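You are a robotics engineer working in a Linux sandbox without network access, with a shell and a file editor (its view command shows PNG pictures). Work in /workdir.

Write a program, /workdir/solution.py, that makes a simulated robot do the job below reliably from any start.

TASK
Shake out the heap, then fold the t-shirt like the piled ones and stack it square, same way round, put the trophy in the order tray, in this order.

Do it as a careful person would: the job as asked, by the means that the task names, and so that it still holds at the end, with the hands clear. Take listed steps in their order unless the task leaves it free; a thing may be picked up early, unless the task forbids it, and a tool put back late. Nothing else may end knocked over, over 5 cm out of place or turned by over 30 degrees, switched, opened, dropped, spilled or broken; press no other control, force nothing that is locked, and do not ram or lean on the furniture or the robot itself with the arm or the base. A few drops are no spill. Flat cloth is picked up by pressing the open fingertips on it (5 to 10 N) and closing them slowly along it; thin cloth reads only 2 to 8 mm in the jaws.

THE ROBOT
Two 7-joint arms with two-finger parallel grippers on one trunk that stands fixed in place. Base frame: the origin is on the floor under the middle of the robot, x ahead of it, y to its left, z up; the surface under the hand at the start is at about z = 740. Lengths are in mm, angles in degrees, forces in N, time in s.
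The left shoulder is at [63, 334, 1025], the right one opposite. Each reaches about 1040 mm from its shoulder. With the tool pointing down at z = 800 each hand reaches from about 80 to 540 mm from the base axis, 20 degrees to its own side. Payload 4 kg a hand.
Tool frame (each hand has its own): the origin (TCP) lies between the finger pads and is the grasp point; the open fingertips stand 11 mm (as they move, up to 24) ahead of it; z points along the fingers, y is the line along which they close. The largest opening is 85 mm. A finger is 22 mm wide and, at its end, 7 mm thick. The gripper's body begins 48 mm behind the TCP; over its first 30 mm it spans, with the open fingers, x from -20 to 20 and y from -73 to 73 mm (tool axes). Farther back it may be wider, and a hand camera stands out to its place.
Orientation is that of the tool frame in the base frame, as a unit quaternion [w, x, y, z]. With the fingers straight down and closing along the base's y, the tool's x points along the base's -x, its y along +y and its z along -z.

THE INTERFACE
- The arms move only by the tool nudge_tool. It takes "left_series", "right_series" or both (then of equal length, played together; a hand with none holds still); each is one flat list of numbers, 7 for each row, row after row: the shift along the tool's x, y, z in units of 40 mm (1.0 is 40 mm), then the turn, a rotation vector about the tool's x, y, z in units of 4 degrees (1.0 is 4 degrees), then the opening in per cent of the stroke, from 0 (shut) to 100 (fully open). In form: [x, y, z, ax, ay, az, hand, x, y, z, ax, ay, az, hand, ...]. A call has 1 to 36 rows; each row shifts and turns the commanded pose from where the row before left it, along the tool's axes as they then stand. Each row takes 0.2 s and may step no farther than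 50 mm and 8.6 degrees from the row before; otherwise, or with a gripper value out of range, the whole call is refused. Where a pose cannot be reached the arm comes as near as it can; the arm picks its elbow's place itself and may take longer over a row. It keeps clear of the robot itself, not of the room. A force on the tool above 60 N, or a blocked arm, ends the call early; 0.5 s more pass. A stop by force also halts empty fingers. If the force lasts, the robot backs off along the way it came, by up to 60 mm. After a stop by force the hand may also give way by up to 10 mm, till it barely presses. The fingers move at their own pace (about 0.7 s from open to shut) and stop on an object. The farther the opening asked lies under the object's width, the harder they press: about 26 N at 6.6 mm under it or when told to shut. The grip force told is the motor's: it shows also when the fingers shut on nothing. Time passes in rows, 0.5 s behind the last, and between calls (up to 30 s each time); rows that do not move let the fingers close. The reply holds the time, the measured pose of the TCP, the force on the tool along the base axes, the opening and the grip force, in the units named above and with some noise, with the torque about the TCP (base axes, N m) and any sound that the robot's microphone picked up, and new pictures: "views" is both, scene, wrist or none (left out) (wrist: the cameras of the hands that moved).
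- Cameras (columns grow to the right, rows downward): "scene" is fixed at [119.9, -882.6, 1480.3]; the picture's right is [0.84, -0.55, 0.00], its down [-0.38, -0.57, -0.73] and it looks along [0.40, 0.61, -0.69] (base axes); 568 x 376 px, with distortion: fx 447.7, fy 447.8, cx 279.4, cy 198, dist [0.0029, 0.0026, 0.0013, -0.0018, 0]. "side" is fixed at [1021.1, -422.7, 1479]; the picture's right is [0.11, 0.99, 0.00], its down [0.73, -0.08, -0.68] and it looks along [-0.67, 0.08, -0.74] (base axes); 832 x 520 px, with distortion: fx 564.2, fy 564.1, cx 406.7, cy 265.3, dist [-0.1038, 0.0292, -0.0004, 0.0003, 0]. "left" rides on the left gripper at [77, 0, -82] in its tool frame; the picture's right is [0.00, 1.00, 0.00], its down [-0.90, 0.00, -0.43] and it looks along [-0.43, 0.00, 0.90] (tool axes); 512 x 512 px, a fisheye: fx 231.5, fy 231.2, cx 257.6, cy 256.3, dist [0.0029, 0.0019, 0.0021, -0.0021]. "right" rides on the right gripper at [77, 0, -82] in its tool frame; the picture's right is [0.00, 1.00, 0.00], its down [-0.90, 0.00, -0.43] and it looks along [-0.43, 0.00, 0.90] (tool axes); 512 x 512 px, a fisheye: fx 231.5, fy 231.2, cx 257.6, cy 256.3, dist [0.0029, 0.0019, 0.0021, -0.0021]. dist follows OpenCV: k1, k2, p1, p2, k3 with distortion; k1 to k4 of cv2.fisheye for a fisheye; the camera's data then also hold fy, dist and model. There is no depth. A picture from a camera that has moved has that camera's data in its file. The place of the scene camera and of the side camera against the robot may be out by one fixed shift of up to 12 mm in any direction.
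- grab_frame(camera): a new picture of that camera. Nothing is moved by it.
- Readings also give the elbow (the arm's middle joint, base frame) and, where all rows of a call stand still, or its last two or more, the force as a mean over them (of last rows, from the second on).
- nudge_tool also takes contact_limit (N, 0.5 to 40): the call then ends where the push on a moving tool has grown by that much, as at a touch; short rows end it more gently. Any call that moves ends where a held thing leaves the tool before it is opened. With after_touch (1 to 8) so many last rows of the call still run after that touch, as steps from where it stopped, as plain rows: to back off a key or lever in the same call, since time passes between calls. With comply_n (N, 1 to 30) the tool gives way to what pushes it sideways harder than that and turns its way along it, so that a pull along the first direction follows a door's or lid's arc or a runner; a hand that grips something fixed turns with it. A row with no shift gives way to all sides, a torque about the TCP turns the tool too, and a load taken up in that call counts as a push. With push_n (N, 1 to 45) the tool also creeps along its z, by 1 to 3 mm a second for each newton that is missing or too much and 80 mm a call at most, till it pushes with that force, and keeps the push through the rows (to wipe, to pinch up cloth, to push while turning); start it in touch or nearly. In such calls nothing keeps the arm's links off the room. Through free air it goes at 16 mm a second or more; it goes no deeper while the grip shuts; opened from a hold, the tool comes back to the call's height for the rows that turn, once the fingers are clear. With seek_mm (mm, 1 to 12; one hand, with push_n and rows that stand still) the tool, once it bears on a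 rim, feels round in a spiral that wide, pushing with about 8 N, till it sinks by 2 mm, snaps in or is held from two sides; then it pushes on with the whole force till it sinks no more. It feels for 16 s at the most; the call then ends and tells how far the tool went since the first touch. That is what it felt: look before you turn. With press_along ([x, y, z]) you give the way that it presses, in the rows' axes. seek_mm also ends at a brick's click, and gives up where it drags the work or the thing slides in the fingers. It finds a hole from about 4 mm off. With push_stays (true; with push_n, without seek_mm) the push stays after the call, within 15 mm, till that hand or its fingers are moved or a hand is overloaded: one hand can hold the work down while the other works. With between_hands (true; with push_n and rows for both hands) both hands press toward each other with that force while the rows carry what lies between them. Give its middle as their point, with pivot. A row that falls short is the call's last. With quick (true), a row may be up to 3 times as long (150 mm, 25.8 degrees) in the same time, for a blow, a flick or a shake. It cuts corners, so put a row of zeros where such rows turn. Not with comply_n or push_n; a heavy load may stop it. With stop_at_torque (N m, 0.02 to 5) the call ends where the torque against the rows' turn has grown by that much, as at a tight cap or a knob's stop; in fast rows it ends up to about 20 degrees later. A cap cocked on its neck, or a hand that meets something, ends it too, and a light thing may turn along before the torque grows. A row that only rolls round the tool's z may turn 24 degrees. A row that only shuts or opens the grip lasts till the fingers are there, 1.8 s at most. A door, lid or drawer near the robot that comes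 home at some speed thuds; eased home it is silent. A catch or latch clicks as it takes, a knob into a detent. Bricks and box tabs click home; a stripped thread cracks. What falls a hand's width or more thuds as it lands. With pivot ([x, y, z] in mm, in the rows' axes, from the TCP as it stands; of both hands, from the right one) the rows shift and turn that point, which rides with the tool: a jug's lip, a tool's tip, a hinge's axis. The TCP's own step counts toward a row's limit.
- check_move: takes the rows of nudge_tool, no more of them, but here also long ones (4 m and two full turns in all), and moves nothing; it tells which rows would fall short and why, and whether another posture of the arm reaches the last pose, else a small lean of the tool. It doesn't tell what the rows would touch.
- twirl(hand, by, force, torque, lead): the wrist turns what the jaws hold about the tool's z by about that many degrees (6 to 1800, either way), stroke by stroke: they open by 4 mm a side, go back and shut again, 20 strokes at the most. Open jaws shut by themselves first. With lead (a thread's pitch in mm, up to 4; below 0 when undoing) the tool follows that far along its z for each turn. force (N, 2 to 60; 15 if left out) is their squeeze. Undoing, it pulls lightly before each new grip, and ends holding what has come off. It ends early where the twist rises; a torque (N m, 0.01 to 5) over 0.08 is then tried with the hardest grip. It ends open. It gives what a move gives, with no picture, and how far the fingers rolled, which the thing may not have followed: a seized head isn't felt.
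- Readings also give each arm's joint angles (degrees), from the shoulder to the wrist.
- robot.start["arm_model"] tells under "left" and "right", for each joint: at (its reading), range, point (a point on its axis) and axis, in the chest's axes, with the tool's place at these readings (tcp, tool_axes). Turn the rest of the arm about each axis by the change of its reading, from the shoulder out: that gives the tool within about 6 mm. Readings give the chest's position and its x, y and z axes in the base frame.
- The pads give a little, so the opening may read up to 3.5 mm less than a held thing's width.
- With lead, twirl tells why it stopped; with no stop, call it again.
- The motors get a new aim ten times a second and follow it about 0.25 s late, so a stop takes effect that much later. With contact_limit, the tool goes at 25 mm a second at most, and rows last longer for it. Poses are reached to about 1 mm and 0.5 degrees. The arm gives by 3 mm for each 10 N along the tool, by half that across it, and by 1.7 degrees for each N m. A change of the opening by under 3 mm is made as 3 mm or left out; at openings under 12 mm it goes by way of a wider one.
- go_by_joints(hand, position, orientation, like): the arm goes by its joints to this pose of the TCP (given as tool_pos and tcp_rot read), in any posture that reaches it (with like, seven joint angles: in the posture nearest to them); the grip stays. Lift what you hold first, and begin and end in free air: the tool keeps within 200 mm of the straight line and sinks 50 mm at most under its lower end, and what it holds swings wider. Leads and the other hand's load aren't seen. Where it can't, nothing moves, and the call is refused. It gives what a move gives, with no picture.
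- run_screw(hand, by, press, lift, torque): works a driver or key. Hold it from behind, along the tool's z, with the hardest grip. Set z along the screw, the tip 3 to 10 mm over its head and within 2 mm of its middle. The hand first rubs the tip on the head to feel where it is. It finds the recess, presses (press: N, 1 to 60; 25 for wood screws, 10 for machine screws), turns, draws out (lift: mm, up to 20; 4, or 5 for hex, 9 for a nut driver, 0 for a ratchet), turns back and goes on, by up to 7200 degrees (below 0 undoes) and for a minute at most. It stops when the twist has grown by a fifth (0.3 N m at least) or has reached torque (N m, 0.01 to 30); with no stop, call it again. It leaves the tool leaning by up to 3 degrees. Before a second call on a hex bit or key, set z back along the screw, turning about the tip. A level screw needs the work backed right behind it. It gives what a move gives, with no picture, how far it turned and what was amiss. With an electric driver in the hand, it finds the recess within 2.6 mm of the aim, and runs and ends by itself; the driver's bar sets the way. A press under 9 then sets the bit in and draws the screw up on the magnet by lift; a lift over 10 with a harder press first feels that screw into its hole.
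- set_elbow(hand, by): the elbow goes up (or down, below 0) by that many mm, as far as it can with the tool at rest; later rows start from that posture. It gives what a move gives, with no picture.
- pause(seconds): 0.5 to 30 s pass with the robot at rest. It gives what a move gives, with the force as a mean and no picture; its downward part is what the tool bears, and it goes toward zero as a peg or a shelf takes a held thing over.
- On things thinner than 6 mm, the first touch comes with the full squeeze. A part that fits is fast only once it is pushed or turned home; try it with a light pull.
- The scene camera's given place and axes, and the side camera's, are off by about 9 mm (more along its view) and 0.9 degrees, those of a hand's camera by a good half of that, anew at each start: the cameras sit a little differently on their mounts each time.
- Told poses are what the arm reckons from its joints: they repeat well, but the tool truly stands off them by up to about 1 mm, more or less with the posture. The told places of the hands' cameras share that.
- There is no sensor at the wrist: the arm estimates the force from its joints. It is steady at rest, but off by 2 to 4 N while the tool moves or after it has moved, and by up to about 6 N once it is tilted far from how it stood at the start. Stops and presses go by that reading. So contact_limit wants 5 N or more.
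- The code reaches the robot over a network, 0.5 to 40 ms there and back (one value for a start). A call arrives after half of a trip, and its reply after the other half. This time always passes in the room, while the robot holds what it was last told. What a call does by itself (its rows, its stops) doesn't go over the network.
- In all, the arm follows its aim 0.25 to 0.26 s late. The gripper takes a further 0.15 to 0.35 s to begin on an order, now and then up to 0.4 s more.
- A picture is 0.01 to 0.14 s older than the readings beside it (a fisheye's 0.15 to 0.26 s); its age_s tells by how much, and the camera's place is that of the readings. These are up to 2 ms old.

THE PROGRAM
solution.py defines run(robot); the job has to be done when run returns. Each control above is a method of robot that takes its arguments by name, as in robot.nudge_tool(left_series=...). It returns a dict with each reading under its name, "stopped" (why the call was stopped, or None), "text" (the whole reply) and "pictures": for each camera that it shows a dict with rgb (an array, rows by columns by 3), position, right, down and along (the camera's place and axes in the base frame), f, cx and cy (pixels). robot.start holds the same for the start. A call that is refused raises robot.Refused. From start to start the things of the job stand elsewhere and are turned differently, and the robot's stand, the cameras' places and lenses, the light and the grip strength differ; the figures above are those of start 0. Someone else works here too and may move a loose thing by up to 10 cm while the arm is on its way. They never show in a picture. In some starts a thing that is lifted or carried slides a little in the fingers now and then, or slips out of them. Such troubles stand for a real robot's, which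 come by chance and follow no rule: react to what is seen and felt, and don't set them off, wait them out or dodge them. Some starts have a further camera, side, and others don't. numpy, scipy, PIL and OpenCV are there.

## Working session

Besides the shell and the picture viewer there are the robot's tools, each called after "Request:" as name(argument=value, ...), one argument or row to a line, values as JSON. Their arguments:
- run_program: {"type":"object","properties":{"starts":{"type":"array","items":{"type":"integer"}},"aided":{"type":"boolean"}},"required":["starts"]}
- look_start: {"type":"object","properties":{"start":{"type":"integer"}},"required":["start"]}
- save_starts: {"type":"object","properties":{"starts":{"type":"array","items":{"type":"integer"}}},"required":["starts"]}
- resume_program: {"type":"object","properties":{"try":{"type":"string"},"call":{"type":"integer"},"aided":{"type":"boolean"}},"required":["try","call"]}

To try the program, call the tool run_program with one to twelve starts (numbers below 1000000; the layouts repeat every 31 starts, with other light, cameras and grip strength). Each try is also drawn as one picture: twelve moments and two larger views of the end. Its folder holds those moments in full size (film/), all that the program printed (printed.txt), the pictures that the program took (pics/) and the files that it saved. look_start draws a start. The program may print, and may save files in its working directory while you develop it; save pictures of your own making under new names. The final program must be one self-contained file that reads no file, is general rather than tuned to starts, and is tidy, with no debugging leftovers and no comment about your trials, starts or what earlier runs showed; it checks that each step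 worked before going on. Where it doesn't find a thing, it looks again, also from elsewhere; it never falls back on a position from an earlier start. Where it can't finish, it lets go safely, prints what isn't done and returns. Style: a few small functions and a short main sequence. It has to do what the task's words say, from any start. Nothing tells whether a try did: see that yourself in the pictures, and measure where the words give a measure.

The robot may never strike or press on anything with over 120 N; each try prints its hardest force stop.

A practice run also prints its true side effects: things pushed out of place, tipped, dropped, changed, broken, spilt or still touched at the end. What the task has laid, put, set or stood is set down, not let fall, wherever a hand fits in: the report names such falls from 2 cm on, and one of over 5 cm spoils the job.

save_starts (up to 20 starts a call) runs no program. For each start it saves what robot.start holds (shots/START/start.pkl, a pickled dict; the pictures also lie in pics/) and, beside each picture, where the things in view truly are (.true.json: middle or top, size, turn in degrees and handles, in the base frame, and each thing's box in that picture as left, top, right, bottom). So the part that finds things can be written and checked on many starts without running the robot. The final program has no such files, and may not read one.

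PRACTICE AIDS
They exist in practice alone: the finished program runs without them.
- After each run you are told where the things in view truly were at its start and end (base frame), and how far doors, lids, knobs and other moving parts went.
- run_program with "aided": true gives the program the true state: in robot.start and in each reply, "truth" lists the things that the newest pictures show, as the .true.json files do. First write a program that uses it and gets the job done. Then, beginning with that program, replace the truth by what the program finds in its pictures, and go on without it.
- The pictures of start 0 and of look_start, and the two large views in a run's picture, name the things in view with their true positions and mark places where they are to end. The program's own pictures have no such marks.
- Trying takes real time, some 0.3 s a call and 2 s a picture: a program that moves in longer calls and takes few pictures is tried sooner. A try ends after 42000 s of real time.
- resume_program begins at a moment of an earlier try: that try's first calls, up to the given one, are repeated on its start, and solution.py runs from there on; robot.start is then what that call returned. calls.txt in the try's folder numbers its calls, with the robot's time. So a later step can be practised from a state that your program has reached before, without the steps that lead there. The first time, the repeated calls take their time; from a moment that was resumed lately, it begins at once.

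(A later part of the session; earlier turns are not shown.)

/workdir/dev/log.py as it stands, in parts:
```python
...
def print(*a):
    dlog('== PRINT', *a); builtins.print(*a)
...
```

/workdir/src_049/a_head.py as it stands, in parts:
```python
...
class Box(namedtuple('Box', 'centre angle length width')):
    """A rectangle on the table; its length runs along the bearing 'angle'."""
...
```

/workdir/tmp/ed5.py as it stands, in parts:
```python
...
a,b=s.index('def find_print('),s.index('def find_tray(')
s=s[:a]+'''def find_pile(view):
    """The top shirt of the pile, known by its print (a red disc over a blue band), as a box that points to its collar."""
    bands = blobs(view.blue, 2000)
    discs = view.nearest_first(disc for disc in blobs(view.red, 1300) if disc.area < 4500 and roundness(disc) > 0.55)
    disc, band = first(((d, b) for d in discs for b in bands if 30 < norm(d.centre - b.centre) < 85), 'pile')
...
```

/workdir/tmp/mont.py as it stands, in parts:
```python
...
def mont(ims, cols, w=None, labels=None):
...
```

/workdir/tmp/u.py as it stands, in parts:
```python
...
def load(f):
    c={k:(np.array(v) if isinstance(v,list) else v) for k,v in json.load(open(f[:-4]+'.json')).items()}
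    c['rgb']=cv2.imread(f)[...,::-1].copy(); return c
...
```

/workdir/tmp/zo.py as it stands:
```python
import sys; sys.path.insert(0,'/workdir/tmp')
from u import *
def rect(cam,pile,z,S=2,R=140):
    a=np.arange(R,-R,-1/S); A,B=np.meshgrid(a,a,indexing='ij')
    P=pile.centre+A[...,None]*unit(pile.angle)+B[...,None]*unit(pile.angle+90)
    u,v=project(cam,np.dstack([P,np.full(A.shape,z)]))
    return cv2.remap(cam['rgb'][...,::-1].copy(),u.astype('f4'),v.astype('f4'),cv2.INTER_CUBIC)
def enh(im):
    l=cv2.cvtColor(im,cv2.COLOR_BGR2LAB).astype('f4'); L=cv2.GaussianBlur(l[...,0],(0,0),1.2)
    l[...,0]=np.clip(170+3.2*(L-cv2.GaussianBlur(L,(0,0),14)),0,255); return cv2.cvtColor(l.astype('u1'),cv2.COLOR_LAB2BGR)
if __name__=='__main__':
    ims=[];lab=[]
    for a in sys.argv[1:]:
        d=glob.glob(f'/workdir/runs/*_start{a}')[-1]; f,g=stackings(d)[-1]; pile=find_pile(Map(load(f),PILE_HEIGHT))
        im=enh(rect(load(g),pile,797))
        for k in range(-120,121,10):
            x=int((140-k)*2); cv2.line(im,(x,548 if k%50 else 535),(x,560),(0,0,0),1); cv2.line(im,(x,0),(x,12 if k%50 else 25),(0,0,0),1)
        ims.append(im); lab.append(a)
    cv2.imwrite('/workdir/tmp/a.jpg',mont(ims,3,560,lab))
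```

View /workdir/tmp/a.jpg

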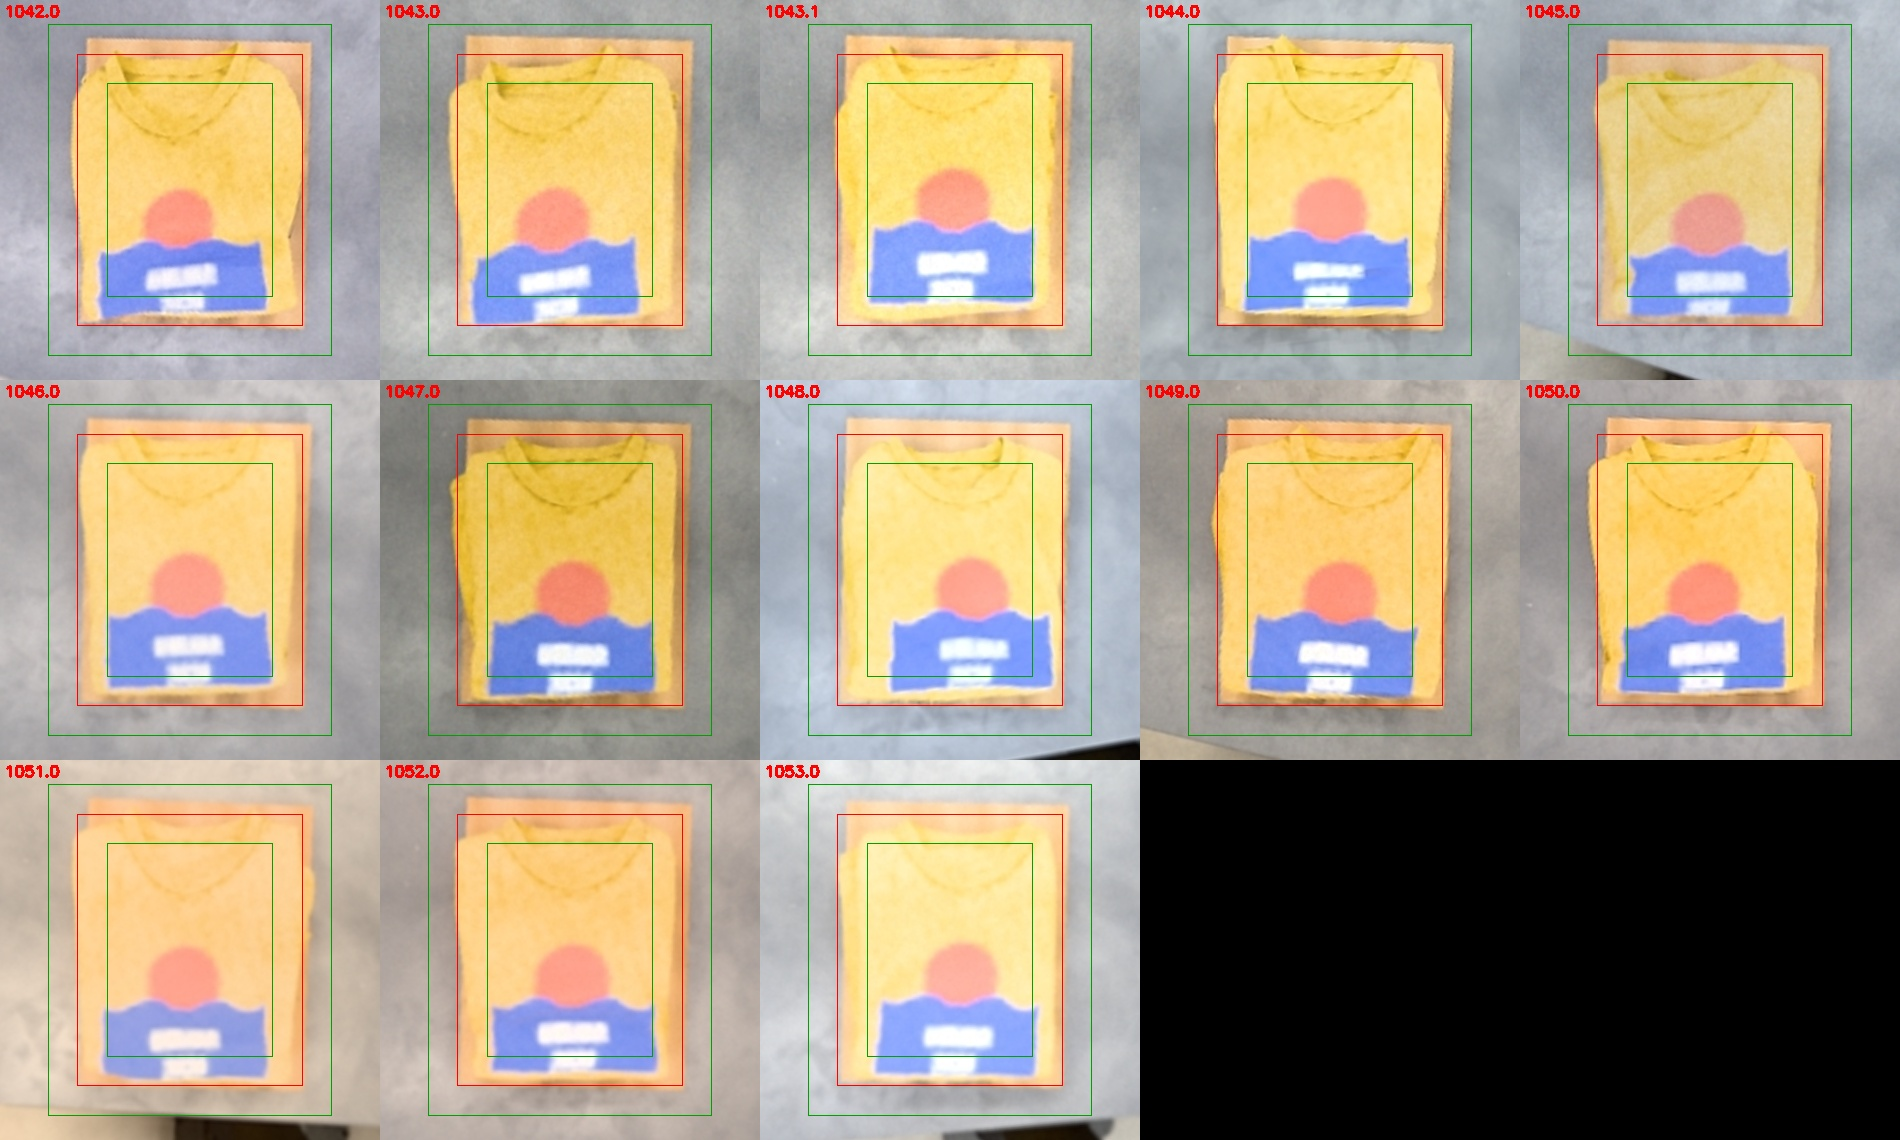

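```bash
cd /workdir && python3 - <<'E'
import sys; sys.path.insert(0,'/workdir/tmp')
from zo import *
ims=[];lab=[]
for d in ('052_start1048','052_start1051'):
    d='/workdir/runs/'+d; a=d[-4:]
    fs=sorted(glob.glob(d+'/pics/*_left.png')+glob.glob(d+'/pics/*_right.png'),key=lambda f:int(f.split('/')[-1].split('_')[0])); got=[]
    for i,f in enumerate(fs):
        n=int(f.split('/')[-1].split('_')[0]); c=load(f)
        if a=='1048' and 110<n<185: print(f.split('/')[-1],c['position'],np.round(c['along']*100))
        if n>60 and 1150<c['position'][2]<1170:
            if got and n-got[-1][1]<=4: got.pop()
            got.append((i,n,c))
    for i,n,c in got[1:]:
        ims.append(cv2.resize(rect(c,Box(c['position'][:2],0,0,0),752,1,290),(560,560))); lab.append(f'{a} {n}')
cv2.imwrite('/workdir/tmp/b.jpg',mont(ims,8,240,lab))
E
```

```text
119_left.png [ 436. -166.  888.] [ 18. -10. -98.]
121_right.png [ 815. -138.  862.] [-42.  -0. -91.]
124_left.png [ 437. -153.  891.] [ 18. -10. -98.]
126_right.png [ 815. -130.  869.] [-41.   0. -91.]
143_right.png [ 551. -116. 1165.] [-43.  -0. -90.]
153_right.png [450. -88. 889.] [   8.    1. -100.]
155_left.png [785. -83. 875.] [-18. -15. -97.]
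158_right.png [ 456. -110.  891.] [   4.   -2. -100.]
160_left.png [786. -90. 881.] [-18. -17. -97.]
170_right.png [ 550. -116. 1165.] [-43.   0. -90.]
```

View /workdir/tmp/b.jpg

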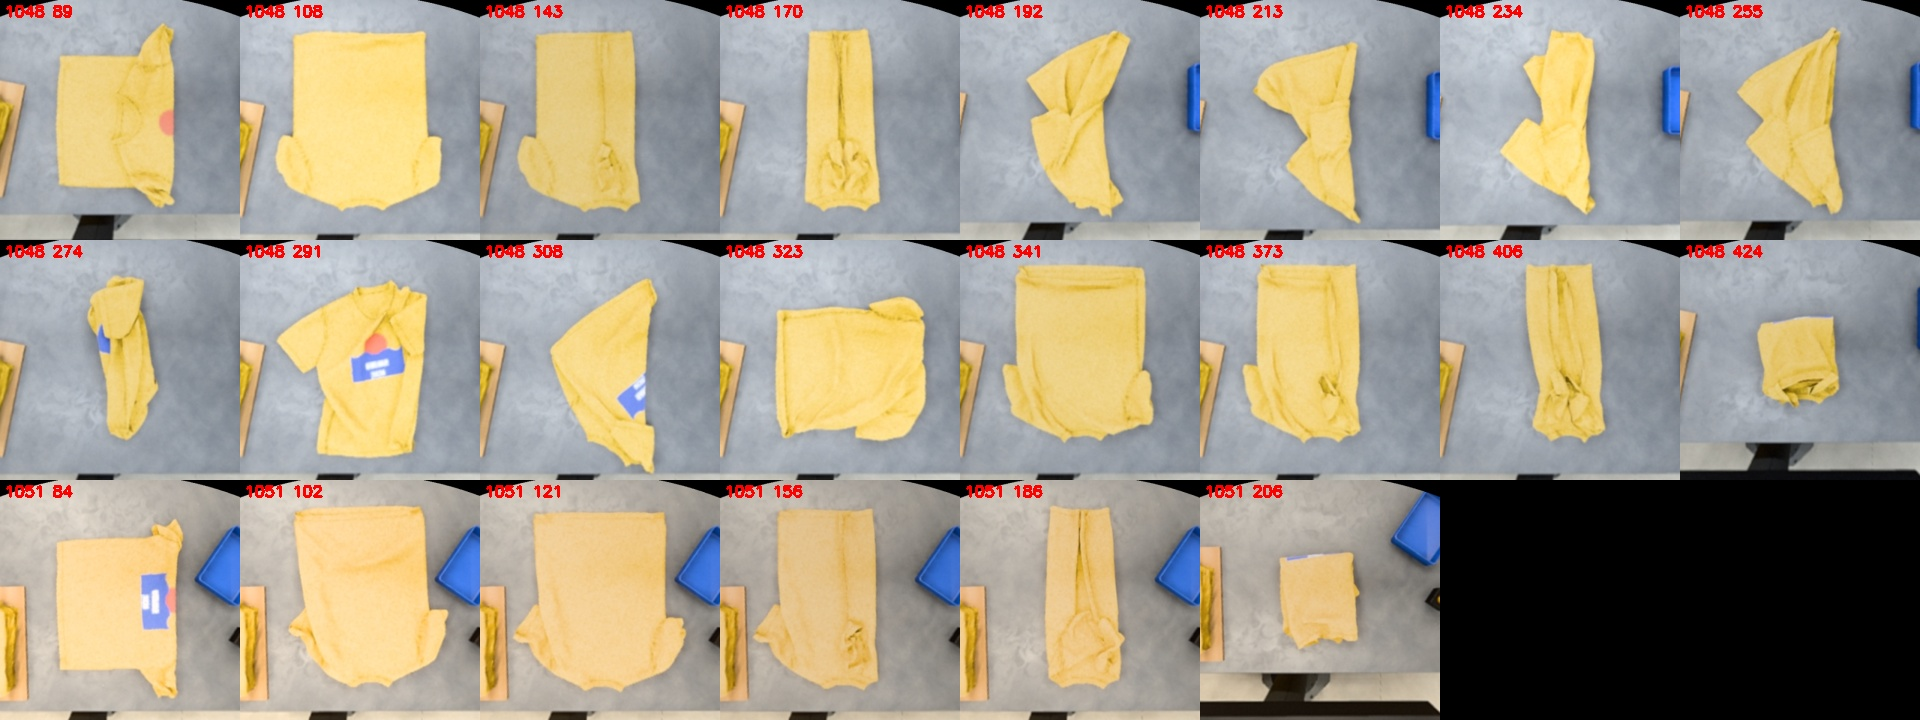

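```bash
cd /workdir && python3 - <<'E'
import glob
# duration of the joint moves that follow the second side fold
for d in sorted(glob.glob('runs/04[3789]_start1*')+glob.glob('runs/052_*')):
    L=[l.split() for l in open(d+'/calls.txt')]; t=[float(l[1]) for l in L]; k=[l[3] for l in L]
    long=[(int(L[i][0]),round(t[i]-t[i-1],1)) for i in range(1,len(L)) if k[i]=='go_by_joints' and (t[i]-t[i-1]>7.6 or t[i]-t[i-1]<0.3) and i>60]
    print(d[5:],long, [l for l in L if len(l)>4][:3])
E
```

```text
043_start1000 [(131, 11.6), (144, 7.9), (162, 7.8), (177, 8.7), (354, 11.1), (367, 8.0), (373, 8.0), (378, 8.0), (411, 8.6)] []
043_start1001 [(134, 10.0), (171, 9.5)] []
043_start1002 [(174, 9.4)] []
043_start1003 [(123, 10.7), (127, 7.7), (160, 8.6)] []
043_start1004 [(207, 8.3)] []
043_start1005 [(139, 12.1), (152, 8.0), (170, 7.7), (185, 8.8)] []
043_start1006 [] []
043_start1007 [(161, 11.0), (192, 7.8), (207, 8.4)] []
043_start1008 [(135, 9.4), (139, 8.0), (157, 8.2), (172, 8.4)] []
043_start1009 [(185, 8.3)] []
043_start1010 [(174, 7.8)] []
043_start1011 [(134, 9.8), (274, 7.6), (330, 8.3)] []
047_start1012 [(129, 10.5), (151, 7.7), (166, 8.8)] []
047_start1013 [(137, 7.8), (141, 7.8), (159, 7.8), (174, 8.3)] []
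047_start1014 [(136, 10.0), (182, 7.7)] []
047_start1015 [(131, 10.7), (180, 8.6)] []
047_start1016 [(140, 8.8), (144, 7.8), (162, 7.7)] []
047_start1017 [(149, 8.3), (186, 8.9)] []
047_start1018 [(134, 8.8), (156, 7.6), (171, 8.0)] []
047_start1019 [(132, 8.8), (169, 8.8)] []
047_start1020 [(138, 9.6), (184, 8.3)] []
047_start1021 [(143, 8.6), (180, 8.7)] []
047_start1022 [(139, 8.8), (152, 8.0), (170, 7.9), (185, 8.5)] []
047_start1023 [(126, 8.4), (130, 7.8)] []
048_start1024 [(133, 7.8), (160, 8.4), (176, 7.6), (196, 7.6), (345, 7.8), (368, 9.2), (381, 8.3)] []
048_start1025 [(140, 8.1), (177, 8.2)] []
048_start1026 [(119, 7.9), (143, 9.2), (147, 7.8), (180, 7.8)] []
048_start1027 [(176, 7.6), (191, 9.5)] []
048_start1028 [(129, 8.7), (166, 9.4)] []
048_start1029 [(141, 8.4), (159, 7.9)] []
048_start1030 [(140, 8.0), (177, 9.0)] []
048_start1031 [(132, 10.5), (136, 7.8), (169, 8.8)] []
048_start1032 [(132, 10.0), (172, 9.5)] []
048_start1033 [(145, 8.1), (178, 9.4)] []
048_start1034 [(139, 8.1), (179, 8.6)] []
048_start1035 [(204, 8.6)] []
049_start1012 [(134, 8.0), (138, 8.1), (156, 7.8), (171, 8.9)] []
049_start1013 [(144, 7.9), (180, 8.2)] []
049_start1019 [(177, 9.0)] []
049_start1023 [(131, 10.8), (135, 7.8)] []
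049_start1027 [(132, 10.1), (172, 9.5)] []
049_start1028 [(134, 8.0), (171, 10.3)] []
049_start1036 [(134, 10.4), (147, 7.9), (180, 8.6)] []
049_start1037 [(136, 10.8)] []
049_start1038 [(151, 11.1), (182, 8.5), (197, 8.1)] []
049_start1039 [(135, 9.1), (139, 7.9), (172, 8.4)] []
049_start1040 [(136, 9.4)] []
049_start1041 [(133, 10.1), (179, 7.7), (366, 7.6), (384, 7.8)] []
052_start1042 [(137, 9.8)] []
052_start1043 [(134, 7.8), (171, 9.1), (419, 9.1)] []
052_start1044 [(140, 8.6), (144, 7.9), (177, 8.3)] []
052_start1045 [(137, 8.4), (159, 7.7), (177, 7.7)] []
052_start1046 [(136, 9.6), (182, 7.8)] []
052_start1047 [(152, 7.9), (170, 7.8)] []
052_start1048 [(137, 9.5), (218, 7.6), (345, 8.7), (376, 7.7), (394, 8.9)] []
052_start1049 [(131, 10.3), (168, 8.0)] []
052_start1050 [(137, 10.0), (159, 7.6), (174, 8.9)] []
052_start1051 [(153, 8.7), (193, 8.4)] []
052_start1052 [(140, 8.5), (177, 8.7)] []
052_start1053 [(157, 7.9), (175, 7.6), (190, 8.4)] []
```

```bash
cd /workdir && cmp solution.py runs/052_start1053/solution.py && cmp solution.py runs/049_start1036/solution.py && echo same; grep -n -i "open(\|truth\|imwrite\|pickle\|start [0-9]\|TODO" solution.py; python3 - <<'E'
import glob,re,collections
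for d in sorted(glob.glob('runs/049_*')+glob.glob('runs/052_*')):
    k=''.join({'nudge_tool':'n','go_by_joints':'j','pause':'','grab_frame':'G'}[l.split()[3]] for l in open(d+'/calls.txt'))
    print(d[-4:],[len(x) for x in re.findall(r'(?<=j)n+(?=j)',k)])
import sys; sys.path.insert(0,'/workdir/tmp')
from zo import *
ims=[];lab=[]
for d in ('049_start1041','052_start1043'):
    d='/workdir/runs/'+d; a=d[-4:]
    fs=sorted(glob.glob(d+'/pics/*_left.png')+glob.glob(d+'/pics/*_right.png'),key=lambda f:int(f.split('/')[-1].split('_')[0])); got=[]
    for i,f in enumerate(fs):
        n=int(f.split('/')[-1].split('_')[0]); c=load(f)
        if n>240 and 1150<c['position'][2]<1170:
            if got and n-got[-1][1]<=5: got.pop()
            got.append((i,n,c))
    for i,n,c in got:
        ims.append(cv2.resize(rect(c,Box(c['position'][:2],0,0,0),752,1,290),(560,560))); lab.append(f'{a} {n}')
cv2.imwrite('/workdir/tmp/b.jpg',mont(ims,8,240,lab))
E
python3 tmp/zo.py 1038 1045 1047 1049 1051 1039
```

```text
same
1012 [9, 7, 5, 5]
1013 [9, 7, 5, 5, 5]
1019 [9, 7, 5, 5]
1023 [9, 7, 5, 5]
1027 [9, 7, 5, 5]
1028 [9, 7, 5, 5]
1036 [9, 7, 5, 5, 5]
1037 [9, 7, 5, 5, 5]
1038 [5, 9, 7, 5, 5, 5]
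1039 [9, 7, 5, 5]
1040 [9, 7, 5, 5, 5]
1041 [9, 7, 5, 5, 5, 8, 9, 9, 7, 9, 7, 5, 5, 5]
1042 [9, 7, 5, 5]
1043 [9, 7, 5, 5, 8, 9, 9, 9, 9, 9, 9, 7, 5, 5, 5]
1044 [9, 7, 5, 5]
1045 [9, 7, 5, 5]
1046 [9, 7, 5, 5, 5]
1047 [9, 7, 5, 5, 5]
1048 [9, 7, 5, 9, 9, 9, 9, 10, 9, 9, 7, 7, 5, 5, 5]
1049 [9, 7, 5, 5]
1050 [9, 7, 5, 5]
1051 [9, 7, 7, 5, 5]
1052 [9, 7, 5, 5]
1053 [9, 7, 5, 5, 5]
```

View /workdir/tmp/a.jpg

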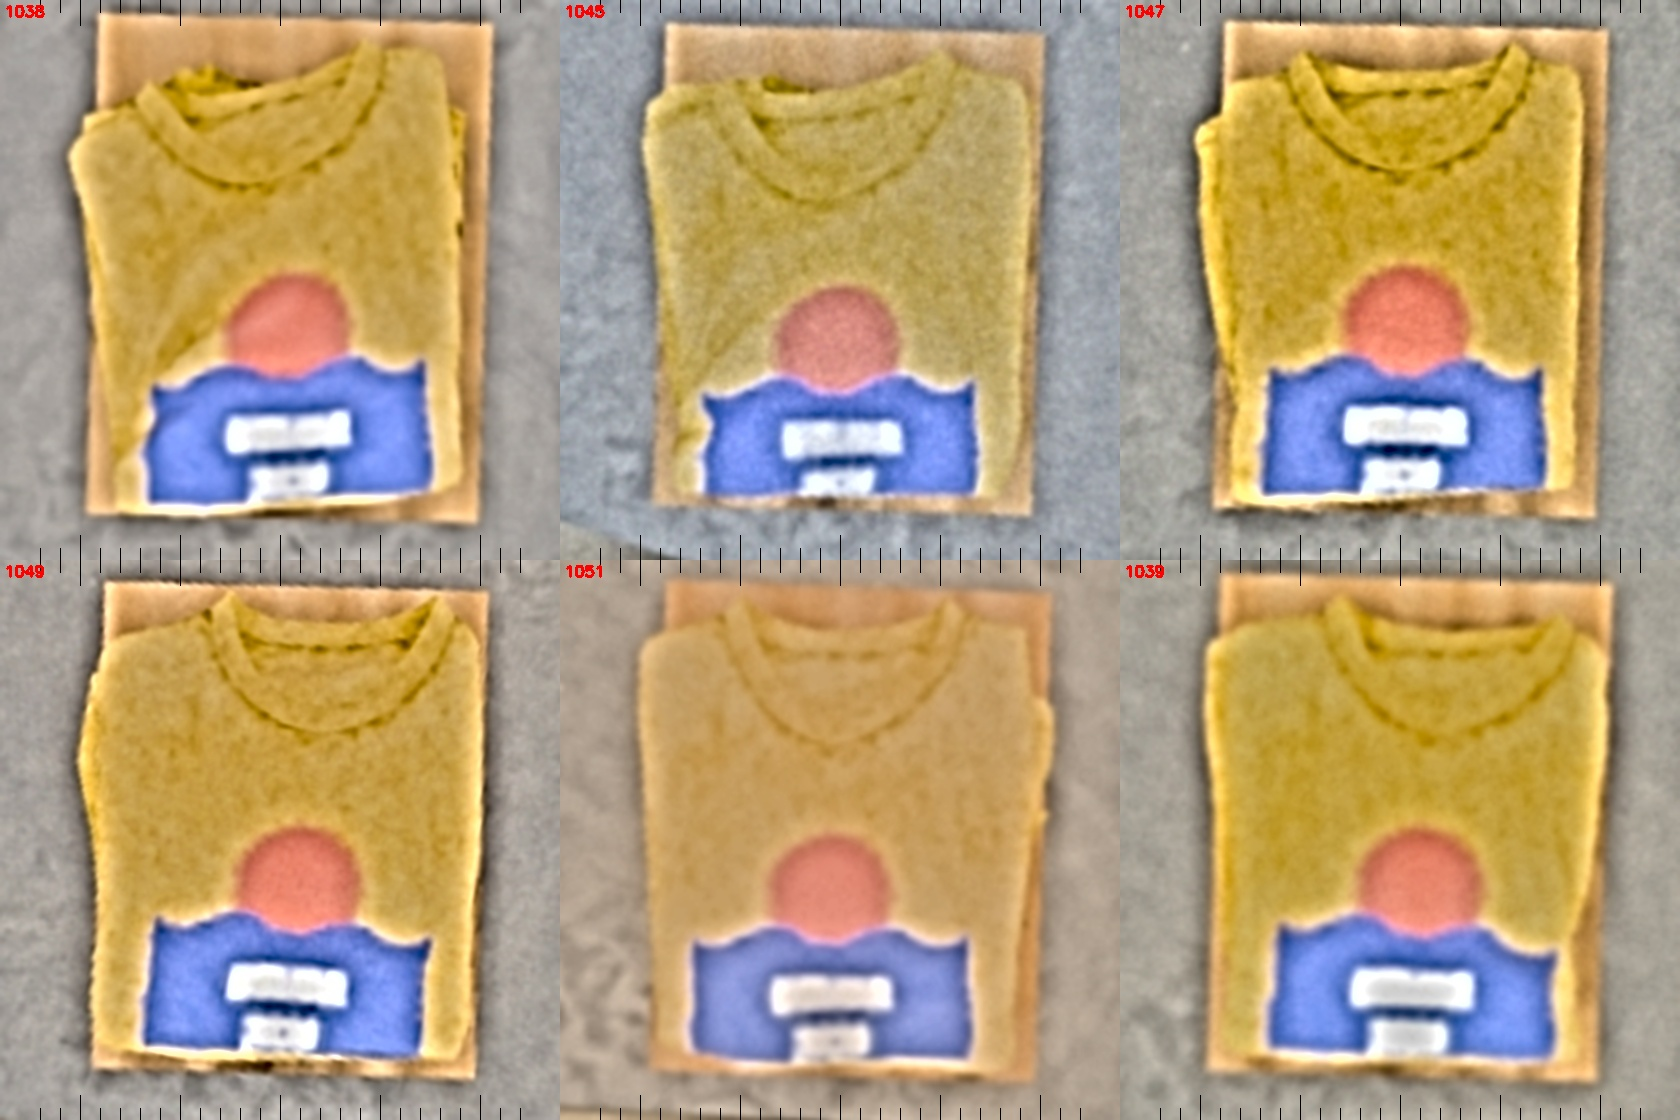

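View /workdir/tmp/b.jpg

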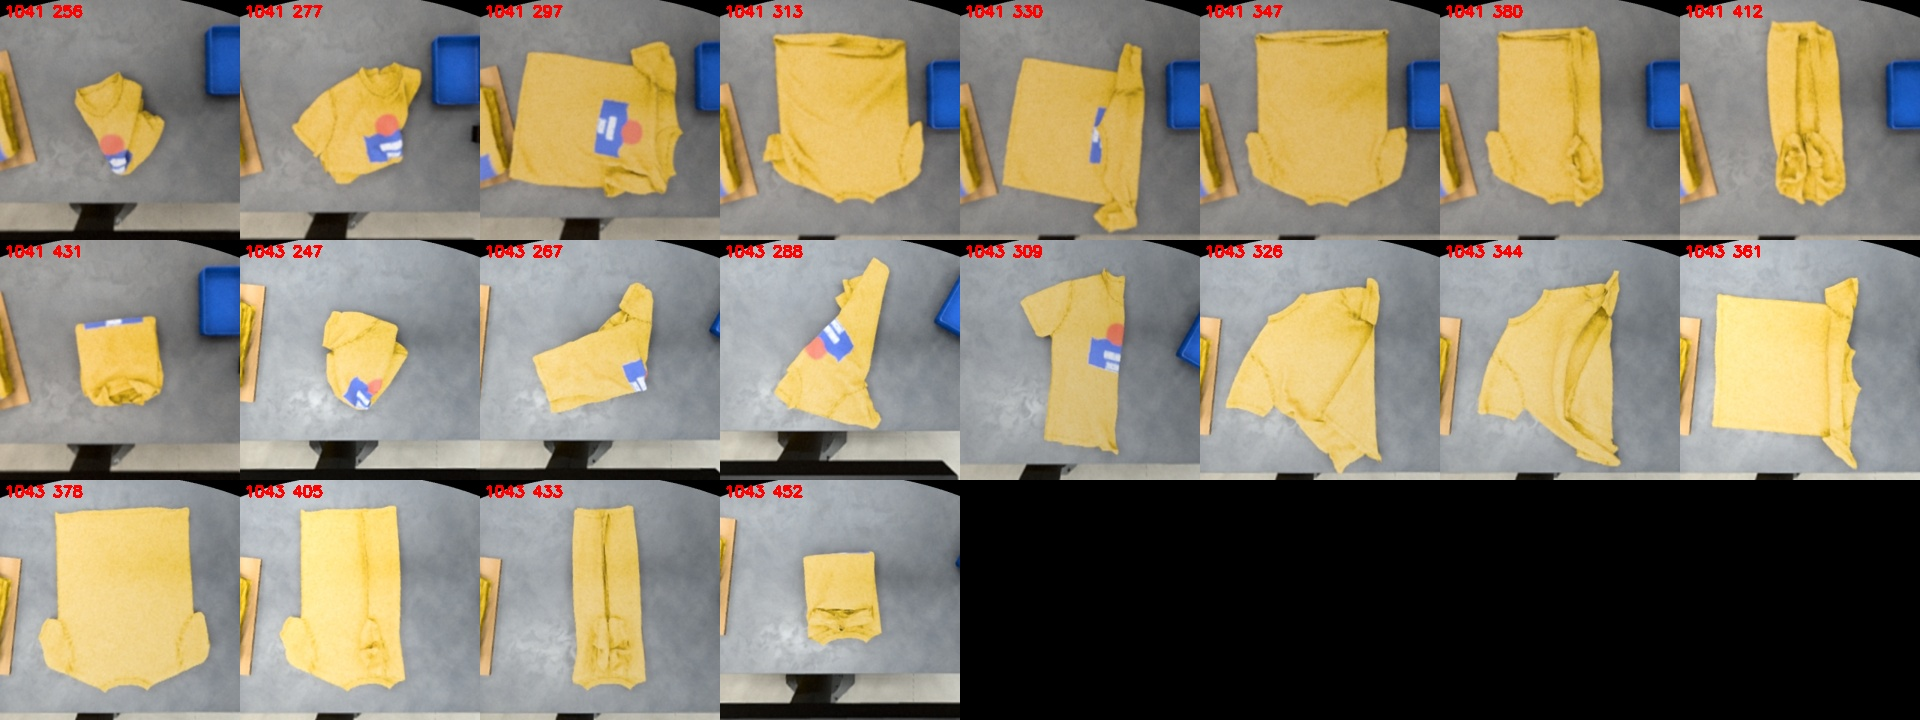

